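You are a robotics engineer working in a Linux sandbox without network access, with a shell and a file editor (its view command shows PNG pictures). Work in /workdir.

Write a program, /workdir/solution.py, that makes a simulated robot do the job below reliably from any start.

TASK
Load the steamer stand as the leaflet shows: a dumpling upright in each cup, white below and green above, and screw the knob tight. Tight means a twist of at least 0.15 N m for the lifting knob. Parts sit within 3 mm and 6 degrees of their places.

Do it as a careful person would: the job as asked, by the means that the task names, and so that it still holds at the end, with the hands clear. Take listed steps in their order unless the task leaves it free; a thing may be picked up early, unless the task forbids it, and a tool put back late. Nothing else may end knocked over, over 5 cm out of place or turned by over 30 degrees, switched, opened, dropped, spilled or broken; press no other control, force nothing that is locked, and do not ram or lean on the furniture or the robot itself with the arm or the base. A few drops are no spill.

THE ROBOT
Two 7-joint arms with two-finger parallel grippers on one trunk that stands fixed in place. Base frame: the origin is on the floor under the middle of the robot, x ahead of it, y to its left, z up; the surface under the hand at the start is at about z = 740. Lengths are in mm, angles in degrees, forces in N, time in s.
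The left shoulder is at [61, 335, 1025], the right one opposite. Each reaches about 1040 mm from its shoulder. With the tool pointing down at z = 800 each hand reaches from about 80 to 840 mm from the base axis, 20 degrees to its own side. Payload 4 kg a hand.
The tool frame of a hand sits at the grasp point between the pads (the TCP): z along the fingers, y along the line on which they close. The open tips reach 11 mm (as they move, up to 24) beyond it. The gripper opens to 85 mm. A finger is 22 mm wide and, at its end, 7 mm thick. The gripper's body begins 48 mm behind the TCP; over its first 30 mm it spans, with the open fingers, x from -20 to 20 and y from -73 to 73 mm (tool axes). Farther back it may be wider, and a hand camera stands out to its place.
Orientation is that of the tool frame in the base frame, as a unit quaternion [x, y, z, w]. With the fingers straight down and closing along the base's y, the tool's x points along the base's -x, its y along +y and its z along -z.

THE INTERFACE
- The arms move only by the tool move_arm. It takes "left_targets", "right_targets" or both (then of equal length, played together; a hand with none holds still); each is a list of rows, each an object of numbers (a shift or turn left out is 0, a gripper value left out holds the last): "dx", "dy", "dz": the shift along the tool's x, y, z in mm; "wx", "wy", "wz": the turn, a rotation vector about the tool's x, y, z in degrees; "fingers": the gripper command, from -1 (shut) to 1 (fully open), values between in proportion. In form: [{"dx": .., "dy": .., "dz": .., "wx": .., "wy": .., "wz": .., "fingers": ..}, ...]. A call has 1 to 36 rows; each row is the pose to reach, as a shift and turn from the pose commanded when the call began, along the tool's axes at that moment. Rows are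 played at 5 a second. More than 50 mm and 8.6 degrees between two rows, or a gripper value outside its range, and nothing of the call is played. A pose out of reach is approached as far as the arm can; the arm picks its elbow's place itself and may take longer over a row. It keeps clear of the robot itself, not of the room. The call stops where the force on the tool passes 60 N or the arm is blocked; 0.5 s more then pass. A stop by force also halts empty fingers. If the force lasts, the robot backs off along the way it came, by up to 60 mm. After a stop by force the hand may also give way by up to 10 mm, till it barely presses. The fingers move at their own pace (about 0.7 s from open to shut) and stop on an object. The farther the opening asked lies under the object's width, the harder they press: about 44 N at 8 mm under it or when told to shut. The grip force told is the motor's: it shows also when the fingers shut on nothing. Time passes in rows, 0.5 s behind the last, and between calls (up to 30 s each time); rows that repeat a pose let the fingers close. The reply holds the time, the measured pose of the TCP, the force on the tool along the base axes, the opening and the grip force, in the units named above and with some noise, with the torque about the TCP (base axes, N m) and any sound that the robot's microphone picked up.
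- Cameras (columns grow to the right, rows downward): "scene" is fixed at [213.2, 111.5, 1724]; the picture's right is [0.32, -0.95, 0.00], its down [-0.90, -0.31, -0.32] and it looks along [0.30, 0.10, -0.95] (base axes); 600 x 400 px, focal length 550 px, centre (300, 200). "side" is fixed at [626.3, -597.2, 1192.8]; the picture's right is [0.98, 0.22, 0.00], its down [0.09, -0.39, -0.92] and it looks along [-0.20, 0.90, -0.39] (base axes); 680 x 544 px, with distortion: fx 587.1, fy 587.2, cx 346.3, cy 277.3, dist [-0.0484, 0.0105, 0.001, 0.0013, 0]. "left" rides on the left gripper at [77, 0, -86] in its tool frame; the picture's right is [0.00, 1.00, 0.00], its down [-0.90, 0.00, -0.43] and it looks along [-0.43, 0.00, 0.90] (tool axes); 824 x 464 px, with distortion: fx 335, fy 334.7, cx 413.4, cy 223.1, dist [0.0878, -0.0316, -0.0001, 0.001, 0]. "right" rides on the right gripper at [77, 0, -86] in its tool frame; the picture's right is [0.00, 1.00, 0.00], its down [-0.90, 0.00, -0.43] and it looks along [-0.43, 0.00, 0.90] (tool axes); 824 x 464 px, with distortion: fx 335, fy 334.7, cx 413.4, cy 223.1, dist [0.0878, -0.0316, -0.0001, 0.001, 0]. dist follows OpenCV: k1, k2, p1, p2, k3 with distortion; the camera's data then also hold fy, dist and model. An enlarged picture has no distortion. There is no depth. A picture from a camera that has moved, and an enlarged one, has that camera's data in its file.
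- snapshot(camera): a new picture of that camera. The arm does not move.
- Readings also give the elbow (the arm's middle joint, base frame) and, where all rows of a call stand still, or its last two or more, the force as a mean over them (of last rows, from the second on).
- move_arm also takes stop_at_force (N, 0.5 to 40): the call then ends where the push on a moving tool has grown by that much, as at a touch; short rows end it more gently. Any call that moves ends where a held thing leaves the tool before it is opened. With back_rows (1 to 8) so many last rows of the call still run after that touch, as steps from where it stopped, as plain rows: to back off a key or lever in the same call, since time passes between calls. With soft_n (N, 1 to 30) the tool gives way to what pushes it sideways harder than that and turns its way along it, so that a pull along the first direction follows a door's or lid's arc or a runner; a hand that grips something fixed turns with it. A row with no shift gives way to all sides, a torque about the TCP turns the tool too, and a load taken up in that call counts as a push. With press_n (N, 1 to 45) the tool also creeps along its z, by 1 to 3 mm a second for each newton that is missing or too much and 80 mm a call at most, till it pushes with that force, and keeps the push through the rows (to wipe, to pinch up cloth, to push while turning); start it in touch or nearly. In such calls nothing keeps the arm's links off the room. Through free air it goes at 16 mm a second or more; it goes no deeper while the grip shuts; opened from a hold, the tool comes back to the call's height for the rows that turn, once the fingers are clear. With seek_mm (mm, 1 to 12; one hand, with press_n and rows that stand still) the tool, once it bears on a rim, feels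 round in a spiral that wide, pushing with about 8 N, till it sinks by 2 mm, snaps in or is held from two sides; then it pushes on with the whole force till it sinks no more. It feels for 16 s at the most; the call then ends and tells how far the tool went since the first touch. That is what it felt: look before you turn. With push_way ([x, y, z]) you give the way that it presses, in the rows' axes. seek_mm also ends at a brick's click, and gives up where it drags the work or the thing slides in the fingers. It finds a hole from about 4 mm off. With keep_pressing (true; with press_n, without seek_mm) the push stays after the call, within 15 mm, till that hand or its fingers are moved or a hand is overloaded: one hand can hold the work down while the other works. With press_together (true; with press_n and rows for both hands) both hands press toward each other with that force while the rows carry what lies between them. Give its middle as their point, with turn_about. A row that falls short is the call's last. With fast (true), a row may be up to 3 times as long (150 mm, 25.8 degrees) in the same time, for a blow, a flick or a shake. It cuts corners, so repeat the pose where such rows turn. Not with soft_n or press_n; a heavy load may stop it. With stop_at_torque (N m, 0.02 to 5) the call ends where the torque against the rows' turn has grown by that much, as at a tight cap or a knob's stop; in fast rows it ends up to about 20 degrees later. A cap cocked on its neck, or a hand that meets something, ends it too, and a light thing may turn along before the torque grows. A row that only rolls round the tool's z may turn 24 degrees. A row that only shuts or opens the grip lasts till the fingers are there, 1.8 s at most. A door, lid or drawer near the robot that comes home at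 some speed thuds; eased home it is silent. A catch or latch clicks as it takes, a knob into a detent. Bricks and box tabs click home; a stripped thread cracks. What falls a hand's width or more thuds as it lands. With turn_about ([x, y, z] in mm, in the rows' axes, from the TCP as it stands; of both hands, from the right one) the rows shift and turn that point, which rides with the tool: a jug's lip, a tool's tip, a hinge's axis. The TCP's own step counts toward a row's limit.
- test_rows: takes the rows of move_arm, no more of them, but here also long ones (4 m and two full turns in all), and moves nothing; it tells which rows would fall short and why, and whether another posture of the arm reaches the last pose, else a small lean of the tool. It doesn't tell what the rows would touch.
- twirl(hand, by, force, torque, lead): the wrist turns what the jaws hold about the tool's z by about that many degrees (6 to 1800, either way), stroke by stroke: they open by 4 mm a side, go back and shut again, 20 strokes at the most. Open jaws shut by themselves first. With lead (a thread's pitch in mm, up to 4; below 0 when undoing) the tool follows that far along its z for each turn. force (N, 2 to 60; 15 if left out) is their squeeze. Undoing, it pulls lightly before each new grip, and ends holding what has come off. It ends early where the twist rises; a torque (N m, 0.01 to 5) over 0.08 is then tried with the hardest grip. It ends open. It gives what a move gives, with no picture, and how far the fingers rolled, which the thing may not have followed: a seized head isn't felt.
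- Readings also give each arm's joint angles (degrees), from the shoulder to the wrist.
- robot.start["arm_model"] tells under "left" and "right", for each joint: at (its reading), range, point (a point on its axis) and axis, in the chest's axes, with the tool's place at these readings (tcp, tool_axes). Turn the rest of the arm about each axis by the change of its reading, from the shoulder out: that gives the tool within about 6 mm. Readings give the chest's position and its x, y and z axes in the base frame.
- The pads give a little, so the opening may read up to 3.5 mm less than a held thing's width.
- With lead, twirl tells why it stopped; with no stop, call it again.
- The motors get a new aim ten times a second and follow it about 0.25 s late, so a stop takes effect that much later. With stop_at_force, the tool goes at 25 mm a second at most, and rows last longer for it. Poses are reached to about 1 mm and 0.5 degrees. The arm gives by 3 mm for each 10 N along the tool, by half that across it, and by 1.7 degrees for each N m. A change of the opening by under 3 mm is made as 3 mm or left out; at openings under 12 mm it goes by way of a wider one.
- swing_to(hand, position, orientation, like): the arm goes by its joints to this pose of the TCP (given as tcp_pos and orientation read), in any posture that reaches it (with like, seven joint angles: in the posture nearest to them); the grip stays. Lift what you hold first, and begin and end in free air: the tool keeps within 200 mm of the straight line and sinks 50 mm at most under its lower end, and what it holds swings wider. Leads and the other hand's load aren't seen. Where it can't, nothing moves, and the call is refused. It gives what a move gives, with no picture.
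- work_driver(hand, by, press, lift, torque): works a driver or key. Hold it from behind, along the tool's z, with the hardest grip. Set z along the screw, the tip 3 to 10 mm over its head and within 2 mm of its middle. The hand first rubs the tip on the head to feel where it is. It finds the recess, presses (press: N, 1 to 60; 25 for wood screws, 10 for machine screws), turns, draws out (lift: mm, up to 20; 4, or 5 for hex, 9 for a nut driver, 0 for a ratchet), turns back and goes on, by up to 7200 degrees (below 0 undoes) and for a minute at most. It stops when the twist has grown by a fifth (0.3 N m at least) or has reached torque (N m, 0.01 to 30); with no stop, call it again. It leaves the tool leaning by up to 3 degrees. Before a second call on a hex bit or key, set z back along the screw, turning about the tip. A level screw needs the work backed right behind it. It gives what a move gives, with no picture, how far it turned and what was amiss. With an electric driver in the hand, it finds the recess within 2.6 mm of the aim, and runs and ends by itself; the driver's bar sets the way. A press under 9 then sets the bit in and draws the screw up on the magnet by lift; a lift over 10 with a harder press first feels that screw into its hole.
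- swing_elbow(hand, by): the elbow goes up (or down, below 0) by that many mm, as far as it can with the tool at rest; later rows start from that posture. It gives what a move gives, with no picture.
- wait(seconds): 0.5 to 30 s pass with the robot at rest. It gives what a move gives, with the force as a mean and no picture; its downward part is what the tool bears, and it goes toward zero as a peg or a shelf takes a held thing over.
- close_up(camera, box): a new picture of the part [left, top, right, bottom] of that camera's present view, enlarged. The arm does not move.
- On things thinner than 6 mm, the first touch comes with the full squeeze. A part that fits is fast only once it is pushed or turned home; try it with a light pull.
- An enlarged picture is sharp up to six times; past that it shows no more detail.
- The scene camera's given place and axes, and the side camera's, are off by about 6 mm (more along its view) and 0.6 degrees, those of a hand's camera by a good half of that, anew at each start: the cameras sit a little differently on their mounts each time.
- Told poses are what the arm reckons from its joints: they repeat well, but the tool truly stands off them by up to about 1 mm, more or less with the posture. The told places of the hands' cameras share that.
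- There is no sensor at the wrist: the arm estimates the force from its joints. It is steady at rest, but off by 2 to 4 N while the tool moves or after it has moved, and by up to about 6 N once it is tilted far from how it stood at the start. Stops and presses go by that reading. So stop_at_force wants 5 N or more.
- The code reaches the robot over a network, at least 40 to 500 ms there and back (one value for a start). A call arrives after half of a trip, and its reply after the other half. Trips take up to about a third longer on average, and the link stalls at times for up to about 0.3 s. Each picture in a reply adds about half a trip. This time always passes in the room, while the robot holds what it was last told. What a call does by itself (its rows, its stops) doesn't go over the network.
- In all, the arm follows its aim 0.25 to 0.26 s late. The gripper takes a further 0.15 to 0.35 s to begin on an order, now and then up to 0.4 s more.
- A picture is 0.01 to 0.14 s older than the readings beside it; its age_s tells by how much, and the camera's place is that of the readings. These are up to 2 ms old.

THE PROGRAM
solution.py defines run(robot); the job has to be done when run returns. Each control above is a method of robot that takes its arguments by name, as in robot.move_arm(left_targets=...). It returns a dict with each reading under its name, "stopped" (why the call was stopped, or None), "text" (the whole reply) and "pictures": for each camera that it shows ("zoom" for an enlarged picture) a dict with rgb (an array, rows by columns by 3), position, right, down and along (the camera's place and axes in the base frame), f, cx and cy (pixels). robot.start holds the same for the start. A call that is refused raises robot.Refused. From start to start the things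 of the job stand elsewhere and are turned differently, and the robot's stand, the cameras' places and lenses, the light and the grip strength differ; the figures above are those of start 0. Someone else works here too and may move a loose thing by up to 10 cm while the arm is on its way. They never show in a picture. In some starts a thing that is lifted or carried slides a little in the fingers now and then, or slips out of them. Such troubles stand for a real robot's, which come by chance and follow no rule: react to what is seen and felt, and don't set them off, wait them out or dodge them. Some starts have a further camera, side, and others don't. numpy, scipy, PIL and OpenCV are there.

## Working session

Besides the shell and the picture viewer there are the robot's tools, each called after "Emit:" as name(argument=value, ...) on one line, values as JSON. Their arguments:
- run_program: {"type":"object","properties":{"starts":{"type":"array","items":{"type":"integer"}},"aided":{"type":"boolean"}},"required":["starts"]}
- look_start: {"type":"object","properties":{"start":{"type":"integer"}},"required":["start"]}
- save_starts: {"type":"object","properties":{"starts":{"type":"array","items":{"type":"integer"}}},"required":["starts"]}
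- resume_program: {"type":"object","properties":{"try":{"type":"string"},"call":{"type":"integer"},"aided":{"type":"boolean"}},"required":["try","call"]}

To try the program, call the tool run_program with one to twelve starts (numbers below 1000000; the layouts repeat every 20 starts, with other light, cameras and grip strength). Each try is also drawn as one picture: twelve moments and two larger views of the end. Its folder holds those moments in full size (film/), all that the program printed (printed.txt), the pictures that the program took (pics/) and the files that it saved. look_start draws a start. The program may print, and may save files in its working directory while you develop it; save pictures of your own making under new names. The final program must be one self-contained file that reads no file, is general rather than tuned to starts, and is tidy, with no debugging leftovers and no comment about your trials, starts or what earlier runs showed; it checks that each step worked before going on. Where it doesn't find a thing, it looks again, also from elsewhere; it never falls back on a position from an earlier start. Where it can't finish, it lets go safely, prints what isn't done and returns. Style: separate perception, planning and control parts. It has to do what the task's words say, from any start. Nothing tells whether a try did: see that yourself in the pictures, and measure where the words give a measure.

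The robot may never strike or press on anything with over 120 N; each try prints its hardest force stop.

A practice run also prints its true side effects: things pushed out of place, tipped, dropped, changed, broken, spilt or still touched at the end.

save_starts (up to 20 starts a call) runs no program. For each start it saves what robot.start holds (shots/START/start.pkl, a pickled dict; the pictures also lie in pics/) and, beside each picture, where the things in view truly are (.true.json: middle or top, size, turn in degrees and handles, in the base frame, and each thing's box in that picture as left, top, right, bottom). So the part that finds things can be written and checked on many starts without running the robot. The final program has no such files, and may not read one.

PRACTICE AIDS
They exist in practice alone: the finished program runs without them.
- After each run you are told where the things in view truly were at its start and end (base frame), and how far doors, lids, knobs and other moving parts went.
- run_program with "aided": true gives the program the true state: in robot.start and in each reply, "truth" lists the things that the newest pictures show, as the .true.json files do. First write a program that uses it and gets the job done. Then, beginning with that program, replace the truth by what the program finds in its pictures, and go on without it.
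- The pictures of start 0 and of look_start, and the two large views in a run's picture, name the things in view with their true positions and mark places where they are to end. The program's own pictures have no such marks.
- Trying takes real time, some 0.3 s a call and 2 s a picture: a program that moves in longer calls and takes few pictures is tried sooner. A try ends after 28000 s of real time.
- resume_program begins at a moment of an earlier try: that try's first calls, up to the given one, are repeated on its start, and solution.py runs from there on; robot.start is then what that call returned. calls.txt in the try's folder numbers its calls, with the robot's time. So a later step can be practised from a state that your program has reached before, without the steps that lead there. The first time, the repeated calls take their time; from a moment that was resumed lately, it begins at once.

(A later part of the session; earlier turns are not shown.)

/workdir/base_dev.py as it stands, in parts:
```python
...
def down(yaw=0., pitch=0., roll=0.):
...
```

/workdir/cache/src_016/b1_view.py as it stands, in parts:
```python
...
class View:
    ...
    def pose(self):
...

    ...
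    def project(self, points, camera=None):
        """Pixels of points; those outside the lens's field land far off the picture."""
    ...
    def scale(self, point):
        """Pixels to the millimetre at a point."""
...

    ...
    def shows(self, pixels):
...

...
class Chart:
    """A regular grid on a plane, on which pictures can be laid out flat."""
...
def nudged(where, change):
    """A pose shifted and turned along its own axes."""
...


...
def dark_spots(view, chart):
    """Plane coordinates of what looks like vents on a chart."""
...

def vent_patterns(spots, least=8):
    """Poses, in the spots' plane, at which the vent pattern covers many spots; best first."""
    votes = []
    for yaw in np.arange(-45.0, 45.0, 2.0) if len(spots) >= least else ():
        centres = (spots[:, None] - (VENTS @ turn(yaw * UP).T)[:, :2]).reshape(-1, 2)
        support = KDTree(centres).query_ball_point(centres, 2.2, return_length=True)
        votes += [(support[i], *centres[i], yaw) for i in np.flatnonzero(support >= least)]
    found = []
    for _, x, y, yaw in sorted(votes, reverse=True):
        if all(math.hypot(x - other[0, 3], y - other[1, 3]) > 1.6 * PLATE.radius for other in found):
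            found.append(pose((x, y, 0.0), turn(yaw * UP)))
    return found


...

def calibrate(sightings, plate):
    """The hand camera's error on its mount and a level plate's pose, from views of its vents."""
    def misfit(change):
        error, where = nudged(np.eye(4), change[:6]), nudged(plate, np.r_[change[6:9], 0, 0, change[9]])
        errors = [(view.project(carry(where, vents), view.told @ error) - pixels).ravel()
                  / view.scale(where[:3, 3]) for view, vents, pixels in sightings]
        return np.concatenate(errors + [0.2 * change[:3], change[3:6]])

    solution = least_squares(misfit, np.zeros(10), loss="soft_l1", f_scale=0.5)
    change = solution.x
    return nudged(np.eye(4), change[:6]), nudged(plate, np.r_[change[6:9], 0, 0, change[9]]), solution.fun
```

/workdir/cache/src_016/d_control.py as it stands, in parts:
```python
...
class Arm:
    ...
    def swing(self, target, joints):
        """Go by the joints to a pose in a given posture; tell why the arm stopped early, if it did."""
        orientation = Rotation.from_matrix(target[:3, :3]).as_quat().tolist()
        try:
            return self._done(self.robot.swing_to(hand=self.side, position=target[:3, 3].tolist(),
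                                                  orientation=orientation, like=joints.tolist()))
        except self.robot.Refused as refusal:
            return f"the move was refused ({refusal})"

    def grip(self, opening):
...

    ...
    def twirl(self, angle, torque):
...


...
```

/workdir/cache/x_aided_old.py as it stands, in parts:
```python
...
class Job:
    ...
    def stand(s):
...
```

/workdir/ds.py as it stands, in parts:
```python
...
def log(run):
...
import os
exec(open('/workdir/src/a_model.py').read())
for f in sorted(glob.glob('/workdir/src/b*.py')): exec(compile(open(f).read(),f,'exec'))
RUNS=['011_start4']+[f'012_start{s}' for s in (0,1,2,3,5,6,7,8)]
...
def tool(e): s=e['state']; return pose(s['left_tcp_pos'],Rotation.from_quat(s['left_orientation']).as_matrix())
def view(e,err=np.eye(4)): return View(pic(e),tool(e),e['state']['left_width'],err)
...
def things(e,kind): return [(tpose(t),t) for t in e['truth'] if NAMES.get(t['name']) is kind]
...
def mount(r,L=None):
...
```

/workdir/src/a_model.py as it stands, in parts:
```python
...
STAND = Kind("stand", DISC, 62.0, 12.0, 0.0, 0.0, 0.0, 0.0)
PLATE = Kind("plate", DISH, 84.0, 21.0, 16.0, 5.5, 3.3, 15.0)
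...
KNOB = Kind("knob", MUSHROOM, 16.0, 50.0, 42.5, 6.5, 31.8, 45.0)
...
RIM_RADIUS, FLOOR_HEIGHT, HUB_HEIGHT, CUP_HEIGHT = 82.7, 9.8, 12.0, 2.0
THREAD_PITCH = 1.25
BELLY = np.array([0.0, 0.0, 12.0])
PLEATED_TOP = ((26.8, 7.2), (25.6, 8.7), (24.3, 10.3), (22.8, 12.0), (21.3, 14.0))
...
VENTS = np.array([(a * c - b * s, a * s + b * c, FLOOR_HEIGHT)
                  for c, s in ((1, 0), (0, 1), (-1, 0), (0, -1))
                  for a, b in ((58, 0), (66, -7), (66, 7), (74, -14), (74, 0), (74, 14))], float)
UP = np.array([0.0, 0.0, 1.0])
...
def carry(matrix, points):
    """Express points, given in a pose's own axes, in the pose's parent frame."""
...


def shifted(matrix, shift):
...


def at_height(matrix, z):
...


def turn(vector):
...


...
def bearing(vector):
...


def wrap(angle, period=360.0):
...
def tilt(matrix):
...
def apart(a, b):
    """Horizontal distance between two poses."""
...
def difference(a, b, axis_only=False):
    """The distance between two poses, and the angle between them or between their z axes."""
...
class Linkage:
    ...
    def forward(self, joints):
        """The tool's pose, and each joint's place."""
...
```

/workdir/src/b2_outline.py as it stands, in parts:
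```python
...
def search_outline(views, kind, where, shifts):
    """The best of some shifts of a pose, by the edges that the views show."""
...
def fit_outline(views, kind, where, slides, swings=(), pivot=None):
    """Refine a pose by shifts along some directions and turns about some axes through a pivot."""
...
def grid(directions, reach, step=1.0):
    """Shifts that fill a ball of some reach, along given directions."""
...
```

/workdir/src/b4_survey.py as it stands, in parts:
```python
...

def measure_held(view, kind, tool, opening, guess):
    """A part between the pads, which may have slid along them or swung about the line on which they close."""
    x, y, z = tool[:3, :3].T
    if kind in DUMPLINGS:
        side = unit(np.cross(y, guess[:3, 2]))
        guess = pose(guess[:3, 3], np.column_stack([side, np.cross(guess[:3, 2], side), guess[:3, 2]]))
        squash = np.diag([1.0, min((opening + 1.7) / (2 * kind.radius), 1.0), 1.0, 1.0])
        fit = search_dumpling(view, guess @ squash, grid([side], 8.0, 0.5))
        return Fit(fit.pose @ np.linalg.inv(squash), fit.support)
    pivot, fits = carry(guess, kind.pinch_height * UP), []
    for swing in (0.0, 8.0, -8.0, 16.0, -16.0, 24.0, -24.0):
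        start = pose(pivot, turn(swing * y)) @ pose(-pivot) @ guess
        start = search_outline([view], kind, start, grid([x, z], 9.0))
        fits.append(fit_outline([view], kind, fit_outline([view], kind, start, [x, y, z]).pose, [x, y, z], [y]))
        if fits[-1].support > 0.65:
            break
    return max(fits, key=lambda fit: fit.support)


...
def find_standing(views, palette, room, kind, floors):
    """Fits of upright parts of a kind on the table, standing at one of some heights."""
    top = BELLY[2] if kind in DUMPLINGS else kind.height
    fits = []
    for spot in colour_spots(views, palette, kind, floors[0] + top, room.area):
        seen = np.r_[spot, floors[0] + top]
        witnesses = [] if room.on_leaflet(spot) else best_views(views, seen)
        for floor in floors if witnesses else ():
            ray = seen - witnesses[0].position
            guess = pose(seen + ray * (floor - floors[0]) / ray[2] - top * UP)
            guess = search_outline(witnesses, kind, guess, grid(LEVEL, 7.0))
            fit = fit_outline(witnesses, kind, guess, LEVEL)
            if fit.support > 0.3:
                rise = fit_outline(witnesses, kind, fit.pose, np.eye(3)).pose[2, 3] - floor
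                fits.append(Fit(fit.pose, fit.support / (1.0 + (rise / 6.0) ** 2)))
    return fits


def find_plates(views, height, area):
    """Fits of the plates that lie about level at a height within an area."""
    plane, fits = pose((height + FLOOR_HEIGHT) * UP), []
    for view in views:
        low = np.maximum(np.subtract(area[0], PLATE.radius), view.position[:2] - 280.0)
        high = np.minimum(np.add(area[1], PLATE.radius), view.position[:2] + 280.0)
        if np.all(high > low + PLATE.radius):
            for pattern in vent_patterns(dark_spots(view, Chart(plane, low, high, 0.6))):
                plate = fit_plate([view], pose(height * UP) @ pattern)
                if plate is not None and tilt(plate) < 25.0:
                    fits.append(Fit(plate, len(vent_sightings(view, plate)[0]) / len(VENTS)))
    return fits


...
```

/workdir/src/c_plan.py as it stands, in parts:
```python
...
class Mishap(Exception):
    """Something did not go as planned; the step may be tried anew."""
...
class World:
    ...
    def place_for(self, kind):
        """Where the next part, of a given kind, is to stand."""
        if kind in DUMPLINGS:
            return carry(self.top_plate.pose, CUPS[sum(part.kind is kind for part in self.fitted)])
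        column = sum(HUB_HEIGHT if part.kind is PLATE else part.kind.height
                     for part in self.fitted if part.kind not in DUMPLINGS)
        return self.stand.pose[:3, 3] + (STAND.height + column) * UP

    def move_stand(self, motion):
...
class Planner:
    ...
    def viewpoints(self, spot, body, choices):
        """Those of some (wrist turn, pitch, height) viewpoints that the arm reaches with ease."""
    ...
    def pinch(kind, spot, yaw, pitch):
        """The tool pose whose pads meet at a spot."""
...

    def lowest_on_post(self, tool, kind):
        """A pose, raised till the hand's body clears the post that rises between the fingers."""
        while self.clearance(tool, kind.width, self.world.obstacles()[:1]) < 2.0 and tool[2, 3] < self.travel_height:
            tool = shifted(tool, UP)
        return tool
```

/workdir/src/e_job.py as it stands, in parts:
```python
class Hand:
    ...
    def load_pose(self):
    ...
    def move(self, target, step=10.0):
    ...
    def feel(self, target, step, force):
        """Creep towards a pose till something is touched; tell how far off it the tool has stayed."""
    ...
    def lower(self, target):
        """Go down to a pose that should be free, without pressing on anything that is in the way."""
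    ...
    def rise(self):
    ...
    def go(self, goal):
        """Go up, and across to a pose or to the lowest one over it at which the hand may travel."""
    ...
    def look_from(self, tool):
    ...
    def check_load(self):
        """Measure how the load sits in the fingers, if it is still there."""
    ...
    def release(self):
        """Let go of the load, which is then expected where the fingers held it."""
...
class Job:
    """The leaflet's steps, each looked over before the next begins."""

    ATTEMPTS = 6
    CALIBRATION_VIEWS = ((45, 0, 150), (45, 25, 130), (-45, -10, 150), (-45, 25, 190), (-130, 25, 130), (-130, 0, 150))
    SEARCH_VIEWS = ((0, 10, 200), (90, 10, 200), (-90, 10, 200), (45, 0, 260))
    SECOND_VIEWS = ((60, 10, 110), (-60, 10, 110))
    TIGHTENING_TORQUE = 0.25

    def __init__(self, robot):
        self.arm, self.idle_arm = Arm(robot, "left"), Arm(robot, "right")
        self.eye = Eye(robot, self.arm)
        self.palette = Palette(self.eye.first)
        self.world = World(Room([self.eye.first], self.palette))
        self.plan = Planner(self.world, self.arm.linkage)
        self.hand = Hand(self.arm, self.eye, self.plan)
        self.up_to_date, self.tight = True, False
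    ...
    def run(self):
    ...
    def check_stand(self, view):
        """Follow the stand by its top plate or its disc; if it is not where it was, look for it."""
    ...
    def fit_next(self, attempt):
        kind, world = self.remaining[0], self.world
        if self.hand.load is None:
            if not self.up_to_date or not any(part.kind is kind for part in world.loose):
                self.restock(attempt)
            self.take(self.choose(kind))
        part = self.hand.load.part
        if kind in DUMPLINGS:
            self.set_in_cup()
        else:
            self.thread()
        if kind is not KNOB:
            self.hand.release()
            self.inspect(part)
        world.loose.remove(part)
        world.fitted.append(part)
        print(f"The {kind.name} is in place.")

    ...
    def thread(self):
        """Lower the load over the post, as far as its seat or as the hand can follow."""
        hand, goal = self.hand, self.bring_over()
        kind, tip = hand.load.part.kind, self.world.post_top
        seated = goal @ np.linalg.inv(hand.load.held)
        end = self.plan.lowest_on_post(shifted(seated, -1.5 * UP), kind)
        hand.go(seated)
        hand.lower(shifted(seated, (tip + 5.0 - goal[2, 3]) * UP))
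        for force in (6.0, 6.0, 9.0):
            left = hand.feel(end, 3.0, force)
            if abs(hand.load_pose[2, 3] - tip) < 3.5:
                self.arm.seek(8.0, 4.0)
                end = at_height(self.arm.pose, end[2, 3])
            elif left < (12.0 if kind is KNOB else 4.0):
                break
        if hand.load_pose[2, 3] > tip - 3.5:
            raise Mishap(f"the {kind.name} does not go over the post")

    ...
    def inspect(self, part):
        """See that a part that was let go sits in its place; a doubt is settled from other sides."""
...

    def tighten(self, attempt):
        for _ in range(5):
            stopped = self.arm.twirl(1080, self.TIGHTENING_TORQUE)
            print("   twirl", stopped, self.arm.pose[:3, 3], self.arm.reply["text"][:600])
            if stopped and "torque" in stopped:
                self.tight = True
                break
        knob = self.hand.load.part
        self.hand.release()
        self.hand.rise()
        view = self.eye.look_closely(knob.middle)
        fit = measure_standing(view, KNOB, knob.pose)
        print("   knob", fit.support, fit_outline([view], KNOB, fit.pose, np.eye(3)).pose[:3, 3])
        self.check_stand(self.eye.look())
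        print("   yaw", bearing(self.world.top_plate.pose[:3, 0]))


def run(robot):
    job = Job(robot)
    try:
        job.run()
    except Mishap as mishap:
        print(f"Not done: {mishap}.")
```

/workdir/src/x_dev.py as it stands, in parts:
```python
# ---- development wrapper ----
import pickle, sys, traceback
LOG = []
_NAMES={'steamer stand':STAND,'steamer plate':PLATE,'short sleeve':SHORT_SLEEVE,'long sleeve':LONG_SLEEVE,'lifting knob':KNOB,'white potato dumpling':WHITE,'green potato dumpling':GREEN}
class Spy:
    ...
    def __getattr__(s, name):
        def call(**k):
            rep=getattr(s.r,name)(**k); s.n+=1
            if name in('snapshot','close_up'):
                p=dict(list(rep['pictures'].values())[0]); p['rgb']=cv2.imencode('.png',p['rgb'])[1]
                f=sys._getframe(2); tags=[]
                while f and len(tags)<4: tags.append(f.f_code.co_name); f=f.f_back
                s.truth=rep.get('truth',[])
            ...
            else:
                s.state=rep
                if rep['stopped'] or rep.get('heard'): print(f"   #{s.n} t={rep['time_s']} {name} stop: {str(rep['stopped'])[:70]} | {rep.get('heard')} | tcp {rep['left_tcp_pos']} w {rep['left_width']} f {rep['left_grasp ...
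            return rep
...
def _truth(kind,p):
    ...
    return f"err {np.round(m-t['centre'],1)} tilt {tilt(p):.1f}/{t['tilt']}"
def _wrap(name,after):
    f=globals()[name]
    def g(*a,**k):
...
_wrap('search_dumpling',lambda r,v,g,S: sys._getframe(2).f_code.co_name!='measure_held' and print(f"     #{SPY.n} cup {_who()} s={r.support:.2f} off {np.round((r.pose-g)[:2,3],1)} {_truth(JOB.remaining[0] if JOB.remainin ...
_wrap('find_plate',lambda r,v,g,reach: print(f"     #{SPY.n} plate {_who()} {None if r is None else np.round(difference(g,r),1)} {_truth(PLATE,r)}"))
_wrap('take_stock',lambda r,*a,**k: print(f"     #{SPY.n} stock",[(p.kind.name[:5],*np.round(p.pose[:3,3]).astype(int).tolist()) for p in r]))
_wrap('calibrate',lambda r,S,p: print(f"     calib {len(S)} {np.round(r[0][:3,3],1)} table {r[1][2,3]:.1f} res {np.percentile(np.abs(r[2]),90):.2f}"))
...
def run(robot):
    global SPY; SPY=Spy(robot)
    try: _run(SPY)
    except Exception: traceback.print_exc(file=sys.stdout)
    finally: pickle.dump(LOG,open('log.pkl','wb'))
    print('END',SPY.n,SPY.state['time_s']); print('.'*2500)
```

Emit:
resume_program(try="runs/017_start0", call=420, aided=true)

```text
start 0: the program ran to its end; ended at 834 s after 10 calls; force stops 0; side effects: none; picture: runs/020_start0/film.png
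truly, at the start (base frame, mm): steamer stand middle [522.0, 164.0, 793.0], turned -86.0 degrees; short sleeve middle [408.0, 216.0, 758.0], turned -101.0 degrees; steamer plate middle [427.0, 378.0, 751.0], turned -93.0 degrees; white potato dumpling middle [581.0, 454.0, 763.0], turned -92.0 degrees; white potato dumpling middle [580.0, 398.0, 763.0], turned -55.0 degrees; white potato dumpling middle [578.0, 342.0, 763.0], turned -18.0 degrees; white potato dumpling middle [576.0, 286.0, 763.0], turned 19.0 degrees; long sleeve middle [396.0, 159.0, 765.0], turned -101.0 degrees; steamer plate middle [425.0, -53.0, 751.0], turned -93.0 degrees; green potato dumpling middle [584.0, 59.0, 763.0], turned -90.0 degrees; green potato dumpling middle [584.0, 3.0, 763.0], turned -53.0 degrees; green potato dumpling middle [584.0, -53.0, 763.0], turned -16.0 degrees; green potato dumpling middle [584.0, -109.0, 763.0], turned 21.0 degrees; lifting knob middle [385.0, 102.0, 773.0], turned -101.0 degrees; white dumpling board middle [579.0, 370.0, 744.0], turned -92.0 degrees; peg board middle [396.0, 159.0, 750.0], turned -101.0 degrees
truly, at the end (base frame, mm): steamer stand middle [522.0, 164.0, 793.0], turned -86.0 degrees; steamer plate middle [521.0, 165.0, 783.0], turned -91.0 degrees; white potato dumpling middle [554.0, 130.0, 790.0], turned -159.0 degrees; white potato dumpling middle [488.0, 131.0, 790.0], turned -32.0 degrees; white potato dumpling middle [555.0, 198.0, 790.0], turned 1.0 degrees; long sleeve middle [522.0, 164.0, 802.0], turned -147.0 degrees; steamer plate middle [522.0, 165.0, 830.0], turned -91.0 degrees; green potato dumpling middle [556.0, 199.0, 837.0], turned 15.0 degrees; green potato dumpling middle [487.0, 132.0, 837.0],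 turned 53.0 degrees; green potato dumpling middle [555.0, 130.0, 837.0], turned -25.0 degrees; green potato dumpling middle [489.0, 199.0, 837.0], turned 22.0 degrees; lifting knob middle [522.0, 164.0, 863.0], turned -41.0 degrees; peg board middle [396.0, 159.0, 750.0], turned -101.0 degrees; steamer stand leaflet middle [739.0, 164.0, 873.0], turned -88.0 degrees; green dumpling board middle [584.0, -25.0, 744.0], turned -90.0 degrees; white dumpling board middle [579.0, 370.0, 744.0], turned -92.0 degrees
start 790.3 [523.0, 163.9, 897.9] [20  1 -4] F [0.5, -2.8, 1.8] 31.7 stopped in row 7 (left hand):  None None [(' stand', [522.0, 164.0, 793.0], -86.0, 0), ('g knob', [522.0, 164.0, 864.0], -100.0, 0)]
open 793.5 [522.6, 165.2, 898.1] [20  1 -4] F [0.3, -0.3, 0.7] 45.2 None None None [(' stand', [522.0, 164.0, 793.0], -86.0, 0), ('g knob', [522.0, 164.0, 864.0], -100.0, 0)]
0 802.4 [522.3, 164.6, 897.8] [  3 -27  80] F [-0.2, -1.5, 2.9] 47.2 None 100.0 2 [(' stand', [522.0, 164.0, 793.0], -86.0, 0), ('g knob', [522.0, 164.0, 864.0], 160.0, 0)]
1 810.7 [522.4, 163.6, 897.7] [-10 -52 165] F [1.7, 0.0, 1.4] 47.2 None 100.0 2 [(' stand', [522.0, 164.0, 793.0], -86.0, 0), ('g knob', [522.0, 164.0, 864.0], 59.0, 0)]
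2 833.8 [522.2, 163.9, 897.8] [ -8 -48 148] F [1.6, 0.9, 2.1] 46.8 None 100.0 2 [(' stand', [522.0, 164.0, 793.0], -86.0, 0), ('g knob', [522.0, 164.0, 863.0], -41.0, 0)]
```

```bash
cd /workdir && python - <<'EOF'
p='src/b1_view.py'; s=open(p).read()
a=s.index('def vent_patterns'); b=s.index('def calibrate')
s=s[:a]+'''def vent_groups(spots):
    """Each six spots that form a triangle of vents: their indices, and the plate's pose in the spots' plane."""
    tree, groups = KDTree(spots), []
    for apex, near in zip(spots, tree.query_ball_point(spots, 14.0)):
        for a, b in itertools.permutations(spots[near] - apex, 2):
            if a[0] * b[1] - a[1] * b[0] > 60.0 and np.linalg.norm(a - b) > np.linalg.norm([a, b], axis=1).max():
                gaps, members = tree.query(apex + [0 * a, a, b, 2 * a, a + b, 2 * b])
                if gaps.max() < 2.0:
                    middle = pose(np.r_[spots[members].mean(0), 0.0], turn(bearing(a + b) * UP))
                    groups.append((members, middle @ pose(-VENTS[:6].mean(0))))
    return groups


def fit_vents(view, plate, vents, pixels):
    """A plate's pose, refined in all six ways so that some of its vents fall on some pixels."""
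    def misfit(change):
        where = nudged(plate, change)
        errors = (view.project(carry(where, vents)) - pixels).ravel() / view.scale(where[:3, 3])
        return np.r_[errors, 0.02 * change[3:5]]

    return nudged(plate, least_squares(misfit, np.zeros(6), loss="soft_l1", f_scale=0.15, max_nfev=40).x)


def match_vents(view, plate, pixels, gate):
    """The vents of a plate that fall near one of some pixels, and those pixels."""
    gaps, nearest = KDTree(pixels).query(view.project(carry(plate, VENTS)))
    matched = gaps < gate * view.scale(plate[:3, 3])
    return VENTS[matched], pixels[nearest[matched]]


def spot_pixels(view, chart, spots):
    return view.project(carry(chart.plane, np.c_[spots, np.zeros(len(spots))]))


def vent_sightings(view, plate):
    """The vents that a view shows where a plate's pose puts them, and their pixels."""
    chart = Chart(plate @ pose(FLOOR_HEIGHT * UP), (-88, -88), (88, 88), 0.4)
    return match_vents(view, plate, spot_pixels(view, chart, dark_spots(view, chart)), 1.2)


def plates_on(view, chart):
    """Poses of the plates whose floors lie about in a chart's plane; best seen first."""
    spots = dark_spots(view, chart)
    pixels, groups, options = spot_pixels(view, chart, spots), vent_groups(spots), []
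    for members, seed in groups:
        vents, seen = [VENTS[:6]], [pixels[members]]
        for others, other in groups:
            angle = bearing(other[:3, 0]) - bearing(seed[:3, 0])
            quarter = round(angle / 90.0) % 4
            if quarter and apart(seed, other) < 45.0 and abs(wrap(angle, 90.0)) < 25.0:
                vents.append(VENTS[6 * quarter:6 * quarter + 6])
                seen.append(pixels[others])
        plate = fit_vents(view, chart.plane @ seed, np.vstack(vents), np.vstack(seen))
        for gate in (3.0, 1.5):
            plate = fit_vents(view, plate, *match_vents(view, plate, pixels, gate))
        options.append((len(match_vents(view, plate, pixels, 0.8)[0]), plate))
    plates = []
    for count, plate in sorted(options, key=lambda option: -option[0]):
        if count >= 10 and all(apart(plate, other) > 30.0 for other in plates):
            plates.append(plate)
    return [fit_vents(view, plate, *vent_sightings(view, plate)) for plate in plates]


def find_plate(view, expected, reach):
    """A plate within some reach of an expected pose, turned as nearly like it as its symmetry allows."""
    half = PLATE.radius + reach + 15.0
    chart = Chart(expected @ pose(FLOOR_HEIGHT * UP), (-half, -half), (half, half), 0.6)
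    for plate in plates_on(view, chart):
        if difference(expected, plate)[0] < reach:
            return min((plate @ pose(rotation=turn(quarter * UP)) for quarter in (0, 90, 180, 270)),
                       key=lambda turned: difference(expected, turned)[1])
    return None


'''+s[b:]
open(p,'w').write(s)
p='src/b4_survey.py'; s=open(p).read()
a=s.index('            for pattern in vent_patterns'); b=s.index('    return fits\n\n\ndef take_stock')
s=s[:a]+'''            fits += [Fit(plate, len(vent_sightings(view, plate)[0]) / len(VENTS))
                     for plate in plates_on(view, Chart(plane, low, high, 0.6))]
'''+s[b:]
open(p,'w').write(s)
EOF
cat > t24.py <<'EOF'
from ds import *
import time, collections
rng=np.random.default_rng(1); R=collections.defaultdict(list)
for r in RUNS[1:]+['016_start0','016_start4','017_start0','017_start4']:
    L=log(r); new=r>'016'; err=None if new else mount(r,L)
    for i,e in enumerate(L):
        if e['pic']['f']>400: continue
        tag=e['tag']
        if new and (e['err']==np.eye(4)).all():
            err=[x['err'] for x in L][-1]
        elif new: err=e['err']
        if i%3 and not ('plate' in tag or 'check_load' in tag or 'scan' in tag): continue
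        v=view(e,err); T=tool(e)
        for P,t in things(e,PLATE):
            held=e['state']['left_width']<8 and np.linalg.norm(P[:3,3]-T[:3,3])<110
            n=v.shows(v.project(carry(P,VENTS))).sum()
            if n<14 or np.linalg.norm(P[:3,3]-v.position)>420: continue
            if any(apart(P,Q)<100 and Q[2,3]>P[2,3]+5 for Q,_ in things(e,PLATE)): continue
            g=nudged(P,np.r_[rng.uniform(-8,8,3),rng.uniform(-6,6,3)]); t0=time.time()
            f=find_plate(v,g,30); dt=time.time()-t0
            key='held' if held else 'scan' if 'scan' in tag else 'stand' if P[2,3]>760 else 'table'
            if f is None: R[key].append([np.nan]*2+[dt]); print('miss',key,r,i,tag[:30],n,np.round(np.linalg.norm(P[:3,3]-v.position))); continue
            d=np.linalg.norm(carry(f,10.5*UP)-t['centre']); a=abs(tilt(f)-t['tilt'])
            if d>3.5 or a>2: print('bad',key,r,i,tag[:30],n,round(d,1),round(a,1),len(vent_sightings(v,f)[0]))
            R[key].append([d,a,dt])
for k,a in R.items(): a=np.array(a); print(k,len(a),np.isnan(a[:,0]).sum(),np.nanmean(a,0).round(2),np.nanmax(a,0).round(2))
EOF
python t24.py 2>&1 | tail -70
```

```text
scan 99 0 [1.05 0.24 0.12] [2.96 0.64 0.19]
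table 90 0 [0.93 0.19 0.11] [2.82 0.75 0.21]
held 34 0 [0.82 0.3  0.1 ] [1.71 0.75 0.17]
stand 68 0 [0.87 0.2  0.11] [1.53 0.48 0.29]
```

```bash
cd /workdir && cut -c1-230 runs/017_start0/printed.txt | grep -v '^\.\.\.' | grep -v "sight<check_stand" | sed -n 9,118p
```

```text
     #28 stock [('plate', 427, 378, 740), ('plate', 426, -53, 740), ('white', 578, 342, 748), ('white', 580, 398, 748), ('white', 576, 286, 748), ('green', 584, 3, 748), ('green', 584, -109, 748), ('white', 581, 454, 748), ('stand
     #33 standing short sleeve sight<locate s=0.66 err [-0.2 -0.3  0. ] tilt 0.0/0
     #35 standing short sleeve sight<locate s=0.81 err [-0.1 -0.1  0. ] tilt 0.0/0
     #39 held short sleeve s=0.73 w=19.6 f=43.5 slid [0.2 0.1 0.5] 0.3 err [ 0.2  0.2 -0.2] tilt 0.3/0
     #42 held short sleeve s=0.77 w=19.6 f=43.7 slid [ 0.1 -0.1 -0.9] 0.1 err [ 1.   0.3 -0.6] tilt 0.3/0
     #49 standing short sleeve sight<seated s=0.49 err [ 0.7 -0.2  0. ] tilt 0.4/0
The short sleeve is in place.
     #53 plate sight<locate [1.  0.1] err [ 0.2 -0.3 -1.4] tilt 0.1/0
   #57 t=128.9 move_arm stop: stopped in row 9 (left hand): the held thing left the tool; the comman | None | tcp [392.4, 302.2, 852.3] w 0.0 f 35.3 F [-0.6, -0.4, 0.4]
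Trouble: the plate slipped out of the fingers.
     #70 stock [('plate', 424, 369, 739), ('plate', 426, -53, 740), ('white', 578, 342, 748), ('white', 580, 398, 748), ('white', 577, 286, 748), ('green', 584, -109, 748), ('white', 581, 454, 748), ('green', 584, -53, 748), ('gre
     #74 plate sight<locate [0.5 0.2] err [ 0.6  0.7 -0.9] tilt 0.2/0
     #79 plate check_load<take [2.2 1.4] err [ 0.2 -0.3 -0.5] tilt 0.9/1
     #84 plate check_load<bring_over [0.4 0.2] err [ 0.2  0.1 -0.1] tilt 0.3/0
     #90 plate sight<seated [0.2 0.3] err [ 0.9  0.7 -0.1] tilt 0.1/0
The plate is in place.
     #94 standing white dumpling sight<locate s=0.87 err [ 0.7  0.4 -0.5] tilt 0.0/0
     #96 standing white dumpling sight<locate s=0.77 err [ 0.6  0.9 -0.5] tilt 0.0/0
     #104 held white dumpling s=0.69 w=34.7 f=1.9 slid [-0.5 -0.   0. ] 0.0 err [-0.   0.7 -0.4] tilt 0.3/0
     #107 held white dumpling s=0.66 w=34.7 f=2.2 slid [-1.  0.  0.] 0.0 err [ 0.1 -0.3 -0.4] tilt 0.2/0
     #112 cup seated<inspect s=0.72 off [-1.  -0.5] err [-0.6  0.6 -0.6] tilt 0.0/0
The white dumpling is in place.
     #116 standing white dumpling sight<locate s=0.86 err [ 0.   0.5 -0.5] tilt 0.0/0
     #118 standing white dumpling sight<locate s=0.75 err [-0.   0.5 -0.5] tilt 0.0/0
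     #126 held white dumpling s=0.70 w=34.4 f=2.1 slid [0.5 0.  0. ] 0.0 err [-0.1  0.3  0.1] tilt 0.2/0
     #129 held white dumpling s=0.60 w=34.4 f=1.7 slid [ 1. -0.  0.] 0.0 err [ 0.3 -0.1  0.4] tilt 0.1/0
     #135 cup seated<inspect s=0.84 off [1. 0.] err [-0.2  0.7 -0.6] tilt 0.0/0
The white dumpling is in place.
     #139 standing white dumpling sight<locate s=0.86 err [-0.   0.5 -0.5] tilt 0.0/0
     #141 standing white dumpling sight<locate s=0.75 err [-0.2  0.4 -0.5] tilt 0.0/0
     #149 held white dumpling s=0.71 w=34.4 f=2.9 slid [ 0.5 -0.   0. ] 0.0 err [0.4 1.  0.8] tilt 0.0/0
     #152 held white dumpling s=0.57 w=34.4 f=3.1 slid [0.5 0.  0. ] 0.0 err [ 0.  -0.5 -0.9] tilt 0.2/0
     #157 cup seated<inspect s=0.66 off [-0.5  0. ] err [ 0.4 -0.1 -0.7] tilt 0.0/0
The white dumpling is in place.
     #161 standing white dumpling sight<locate s=0.85 err [ 0.6  0.5 -0.5] tilt 0.0/0
     #164 standing white dumpling sight<locate s=0.71 err [ 0.8  0.3 -0.5] tilt 0.0/0
     #172 held white dumpling s=0.76 w=34.4 f=3.6 slid [ 1.5  0.  -0.3] 0.0 err [ 0.4 -1.2  0.2] tilt 0.4/0
     #175 held white dumpling s=0.57 w=34.4 f=3.1 slid [ 1.5  0.  -0.3] 0.0 err [ 0.8 -0.9  1. ] tilt 0.0/0
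     #180 cup seated<inspect s=0.68 off [0.  0.5] err [ 0.5  0.9 -0.5] tilt 0.0/0
The white dumpling is in place.
     #184 standing long sleeve sight<locate s=0.76 err [0.8 0.  0. ] tilt 0.0/0
     #186 standing long sleeve sight<locate s=0.85 err [0.4 0.3 0. ] tilt 0.0/0
     #191 held long sleeve s=0.82 w=19.6 f=44.2 slid [ 0.1 -0.1  0. ] 0.2 err [ 0.   0.4 -0.6] tilt 0.2/0
     #194 held long sleeve s=0.78 w=19.6 f=44.0 slid [-0.3 -0.4 -0.1] 0.0 err [ 0.5  0.2 -0.3] tilt 0.2/0
   #196 t=391.2 move_arm stop: stopped in row 24 (left hand): the force on the tool changed by as muc | None | tcp [522.8, 164.0, 827.3] w 19.6 f 44.4 F [-1.6, -0.6, 3.0]
     #201 standing long sleeve sight<seated s=0.59 err [ 0.7 -0.   0. ] tilt 0.1/0
The long sleeve is in place.
     #205 plate sight<locate [0.2 0.2] err [ 0.4  0.1 -0.9] tilt 0.1/0
   #209 t=413.7 move_arm stop: stopped in row 6 (left hand): the held thing left the tool; the comman | None | tcp [364.2, -107.8, 834.2] w 0.0 f 35.5 F [0.0, -0.5, -0.8]
Trouble: the plate slipped out of the fingers.
     #222 stock [('plate', 424, -55, 740), ('green', 584, -109, 748), ('green', 584, -53, 748), ('green', 585, 3, 748), ('green', 584, 59, 748), ('knob', 386, 102, 748)]
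     #226 plate sight<locate [0.5 0.1] err [ 1.3 -0.2 -1.2] tilt 0.2/0
   #230 t=456.2 move_arm stop: stopped in row 5 (left hand): the held thing left the tool; the comman | None | tcp [360.5, -109.2, 819.2] w 0.0 f 33.5 F [-0.9, 0.0, 0.3]
Trouble: the plate slipped out of the fingers.
     #243 stock [('plate', 423, -55, 740), ('green', 584, -109, 748), ('green', 584, -53, 748), ('green', 584, 3, 748), ('green', 585, 59, 748), ('knob', 386, 102, 748)]
     #247 plate sight<locate [0.5 0.1] err [ 0.8 -0.3 -1.1] tilt 0.1/0
     #253 plate check_load<take [1.8 1.1] err [ 0.6  0.3 -0.2] tilt 1.4/1
     #258 plate check_load<bring_over [0.7 0.3] err [ 0.8  0.4 -1. ] tilt 0.2/0
     #264 plate sight<seated [0.4 0.2] err [ 0.6 -0.3 -0.1] tilt 0.1/0
The plate is in place.
     #268 standing green dumpling sight<locate s=0.81 err [ 0.4  0.2 -0.5] tilt 0.0/0
     #270 standing green dumpling sight<locate s=0.75 err [ 0.3 -0.  -0.5] tilt 0.0/0
     #278 held green dumpling s=0.82 w=34.7 f=2.5 slid [0. 0. 0.] 0.0 err [ 0.6 -0.8 -0.2] tilt 0.1/0
     #281 held green dumpling s=0.71 w=34.7 f=2.4 slid [-0.5  0.  -0. ] 0.0 err [-0.   0.6  0.6] tilt 0.1/0
     #287 cup seated<inspect s=0.64 off [0.  0.5] err [ 0.1  0.2 -0.6] tilt 0.0/0
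The green dumpling is in place.
     #291 standing green dumpling sight<locate s=0.82 err [ 0.4  0.4 -0.5] tilt 0.0/0
     #293 standing green dumpling sight<locate s=0.75 err [ 0.3  0.2 -0.5] tilt 0.0/0
     #301 held green dumpling s=0.62 w=34.4 f=2.1 slid [0.5 0.  0. ] 0.0 err [ 0.9 -0.9  0.2] tilt 0.0/0
     #304 held green dumpling s=0.73 w=34.4 f=2.3 slid [0.5 0.  0. ] 0.0 err [0.7 0.2 0.8] tilt 0.3/0
     #309 cup seated<inspect s=0.76 off [0. 1.] err [ 0.6  0.8 -0.6] tilt 0.0/0
The green dumpling is in place.
     #313 standing green dumpling sight<locate s=0.82 err [ 0.1  0.3 -0.5] tilt 0.0/0
     #316 standing green dumpling sight<locate s=0.74 err [ 0.5  0.  -0.5] tilt 0.0/0
     #324 held green dumpling s=0.77 w=34.0 f=1.8 slid [0.5 0.  0. ] 0.0 err [ 0.5 -0.7 -0.3] tilt 0.0/0
   #325 t=628.4 swing_to stop: stopped (left hand): the held thing left the tool; the commanded pose  | thud | tcp [579.4, 64.1, 900.4] w 33.7 f 0.0 F [3.4, 1.8, 0.3]
     #326 held green dumpling s=0.10 w=33.7 f=0.0 slid [-5. -0. -0.] 0.0 err [ 89.6 -64.3  48.8] tilt 0.3/0
Trouble: the green dumpling slipped out of the fingers.
     #338 stock [('green', 584, -109, 748), ('green', 584, 35, 748), ('knob', 386, 102, 748)]
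     #342 standing green dumpling sight<locate s=0.82 err [-0.3  0.4 -0.5] tilt 0.0/0
     #344 standing green dumpling sight<locate s=0.77 err [-0.   0.3 -0.5] tilt 0.0/0
     #352 held green dumpling s=0.62 w=34.4 f=2.4 slid [0. 0. 0.] 0.0 err [ 0.4 -0.1  0. ] tilt 0.0/0
     #355 held green dumpling s=0.72 w=34.4 f=2.3 slid [1. 0. 0.] 0.0 err [1.4 0.2 0.3] tilt 0.2/0
     #360 cup seated<inspect s=0.62 off [ 0.  -0.5] err [ 0.8  0.2 -0.7] tilt 0.0/0
The green dumpling is in place.
     #364 standing green dumpling sight<locate s=0.83 err [ 0.1  0.3 -0.5] tilt 0.0/0
     #367 standing green dumpling sight<locate s=0.73 err [ 0.6  0.2 -0.5] tilt 0.0/0
     #375 held green dumpling s=0.65 w=34.4 f=3.1 slid [0.5 0.  0.1] 0.0 err [ 0.8 -0.5  0. ] tilt 0.0/0
     #378 held green dumpling s=0.63 w=34.4 f=2.6 slid [1.  0.  0.2] 0.0 err [ 1.2 -0.9  0.2] tilt 0.3/0
     #383 cup seated<inspect s=0.74 off [0.5 0. ] err [ 0.2  0.2 -0.5] tilt 0.0/0
The green dumpling is in place.
     #387 standing knob sight<locate s=0.80 err [ 0.3 -0.  -0.5] tilt 0.0/0
     #389 standing knob sight<locate s=0.83 err [ 0.4  0.1 -0.5] tilt 0.0/0
   #392 t=740.5 move_arm stop: stopped in row 7 (left hand): the held thing left the tool; the comman | None | tcp [385.4, 101.8, 863.1] w 0.0 f 35.1 F [0.8, 0.7, -0.4]
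Trouble: the knob slipped out of the fingers.
     #405 stock [('knob', 386, 102, 748)]
     #409 standing knob sight<locate s=0.80 err [ 0.4  0.6 -0.5] tilt 0.0/0
     #411 standing knob sight<locate s=0.84 err [-0.   0.4 -0.5] tilt 0.0/0
     #415 held knob s=0.82 w=31.7 f=43.2 slid [ 0.5  0.3 -0.5] 0.3 err [0.6 0.  0.2] tilt 0.5/1
     #418 held knob s=0.83 w=31.7 f=43.5 slid [-0.8  0.1  0.5] 0.1 err [ 0.5 -0.  -0.9] tilt 0.1/1
   #420 t=790.3 move_arm stop: stopped in row 7 (left hand): the force on the tool changed by as much | None | tcp [522.9, 163.9, 897.8] w 31.7 f 43.8 F [0.5, -2.8, 1.8]
The knob is in place.
   twirl None [519.6 169.9 896. ] time_s: 855.9
left_tcp_pos: [519.6, 169.9, 896.0]
left_orientation: [0.385, 0.923, -0.002, -0.002]
left_contact_force: [1.6, 0.4, -0.2]
left_mean force: [1.6, 0.35, -0.23]
left_wrist_torque: [0.08, 0.21, -0.01]
left_width: 46.8
left_grasp_force: 0.1
```

```bash
cd /workdir && python - <<'EOF'
p='src/d_control.py'; s=open(p).read()
s=s.replace('''        except self.robot.Refused as refusal:
            return f"the move was refused ({refusal})"
''','''        except self.robot.Refused:
            path = [self.linkage.forward(between)[0] for between in np.linspace(self.joints, joints, 7)[1:-1]]
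            return next(filter(None, map(self.move, [*path, target])), None)
''')
open(p,'w').write(s)

p='src/a_model.py'; s=open(p).read()
s=s.replace('THREAD_PITCH = 1.25\n','THREAD_PITCH, THREAD_LENGTH = 1.25, 7.3\n')
open(p,'w').write(s)

p='src/c_plan.py'; s=open(p).read()
s=s.replace('''    def lowest_on_post(''','''    def knob_pinch(self, knob):
        """The tool pose from which the knob is twirled, with the wrist wound back for a stroke."""
        spot = carry(knob.pose, KNOB.pinch_height * UP)
        return self.pinch(KNOB, spot, bearing(spot - self.linkage.shoulder) + 180.0 + 100.0, 0.0)

    def lowest_on_post(''')
s=s.replace('''        return self.stand.pose[:3, 3] + (STAND.height + column) * UP
''','''        return self.stand.pose[:3, 3] + (STAND.height + column + THREAD_LENGTH * (kind is KNOB)) * UP
''')
open(p,'w').write(s)

p='src/e_job.py'; s=open(p).read()
s=s.replace('''        if kind is not KNOB:
            self.hand.release()
            self.inspect(part)
''','''        self.hand.release()
        self.inspect(part)
''')
s=s.replace('''            elif left < (12.0 if kind is KNOB else 4.0):''','''            elif left < 4.0:''')
s=s.replace('''            if abs(hand.load_pose[2, 3] - tip) < 3.5:''','''            if hand.load_pose[2, 3] > tip - 3.5:''')
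s=s.replace('''        hand.lower(shifted(seated, (tip + 5.0 - goal[2, 3]) * UP))
''','''        hand.lower(shifted(seated, (tip + 5.0 - goal[2, 3]) * UP))
        if kind is PLATE:
            hand.feel(shifted(seated, (tip - 9.0 - goal[2, 3]) * UP), 3.0, 6.0)
            hand.check_load()
            if tilt(hand.load_pose) > 3.5 or apart(hand.load_pose, goal) > 2.5:
                raise Mishap("the plate has missed the post")
''')
a=s.index('    def tighten(self, attempt):'); b=s.index('def run(robot):')
s=s[:a]+'''    def tighten(self, attempt):
        """Screw the knob down, stroke by stroke, till it takes the torque; then see that it is down."""
        knob = self.world.fitted[-1]
        self.hand.rise()
        self.arm.grip(KNOB.opening)
        self.check_stand(self.hand.look_from(self.plan.knob_pinch(knob)))
        start = self.plan.knob_pinch(knob)
        self.hand.go(start)
        self.hand.lower(start)
        for _ in range(math.ceil(1.15 * 360.0 * THREAD_LENGTH / THREAD_PITCH / self.STROKE)):
            stopped = self.arm.twirl(self.STROKE, self.TIGHTENING_TORQUE)
            if stopped:
                break
            self.hand.move(pose(self.arm.pose[:3, 3], start[:3, :3]))
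        views = [self.hand.look_from(tool) for tool in self.plan.viewpoints(knob.middle, self.hand.body, self.SECOND_VIEWS)]
        seat = self.world.post_top - KNOB_ENGAGED
        knob.pose = measure_height(views, KNOB, at_height(knob.pose, seat))
        if not stopped or "torque" not in stopped or knob.pose[2, 3] > seat + 3.0:
            raise Mishap("the knob is not tight")
        self.tight = True


'''+s[b:]
s=s.replace('''    TIGHTENING_TORQUE = 0.25
''','''    STROKE, TIGHTENING_TORQUE = 150.0, 0.24
''')
s=s.replace("self.world.post_top - KNOB_ENGAGED","self.world.post_top - 14.0")
open(p,'w').write(s)

p='src/b4_survey.py'; s=open(p).read()
s=s.replace('''def measure_held(''','''def measure_height(views, kind, guess):
    """The pose of an upright part that may stand higher or lower than a guess."""
    return fit_outline(views, kind, search_outline(views, kind, guess, grid([UP], 10.0)), np.eye(3)).pose


def measure_held(''')
open(p,'w').write(s)

p='src/x_dev.py'; s=open(p).read()
s=s.replace("_wrap('find_plate'","_wrap('measure_height',lambda r,v,kind,g: print(f\"     #{SPY.n} height {kind.name} {len(v)} {np.round(r[:3,3],1)} {_truth(kind,r)}\"))\n_wrap('find_plate'")
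s=s.replace("if rep['stopped'] or rep.get('heard'):","s.elbow=max(getattr(s,'elbow',0),rep['left_elbow'][1])\n                if name=='twirl': s.rolled=getattr(s,'rolled',0)+rep['fingers rolled']; s.te=max(getattr(s,'te',0),rep['left_elbow'][1])\n                if rep['stopped'] or rep.get('heard'):")
s=s.replace("    print('END',SPY.n,SPY.state['time_s']); print('.'*2500)","""    print('END',SPY.n,SPY.state['time_s'],'tight',JOB.tight,'rolled',getattr(SPY,'rolled',0),'elbow',SPY.elbow,getattr(SPY,'te',0),'wall',JOB.world.room.wall,'cpu',round(time.process_time()-t0)); print('.'*2500)""")
s=s.replace("import pickle, sys, traceback","import pickle, sys, traceback, time")
s=s.replace("    global SPY; SPY=Spy(robot)\n","    global SPY; SPY=Spy(robot); t0=time.process_time()\n")
s=s.replace("""print(f"     #{SPY.n} stock",[(p.kind.name[:5],*np.round(p.pose[:3,3]).astype(int).tolist()) for p in r]))""","""print(f"     #{SPY.n} stock",' '.join(p.kind.name[:2]+str(np.round([*p.pose[:3,3],tilt(p.pose)]).astype(int).tolist()).replace(' ','') for p in r)+'\\n        truth '+_all()))""")
s=s.replace("def _wrap(","""def _all():
    T={}
    for e in LOG[-8:]:
        if 'scan' in e['tag']: T.update({(t['name'],tuple(t['centre'])):t for t in e['truth'] if t['name'] in _NAMES})
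    return ' '.join(_NAMES[t['name']].name[:2]+str([int(c) for c in t['centre']]+[t['tilt']]).replace(' ','') for t in T.values() if t['tilt'] or t['name']==next(k for k,v in _NAMES.items() if v is (JOB.remaining or [KNOB])[0]))
def _wrap(""")
open(p,'w').write(s)
EOF
./build.sh && cat > rep.sh <<'EOF'
#!/bin/bash
# short report of runs: troubles, stops, end
for d in /workdir/runs/$1*; do echo "== $(basename $d)"; grep -v '^\.\.\.' $d/printed.txt | grep -E "Trouble|Not done|END|Traceback|Error|thud|crack|height|  truth|held thing" | cut -c1-${2:-170} | sed 's/stopped in row [0-9]* (left hand): //; s/stopped (left hand): //; s/the held thing left the tool[^|]*/LEFT /'; done
EOF
chmod +x rep.sh
```

```text
1623 solution.py
```

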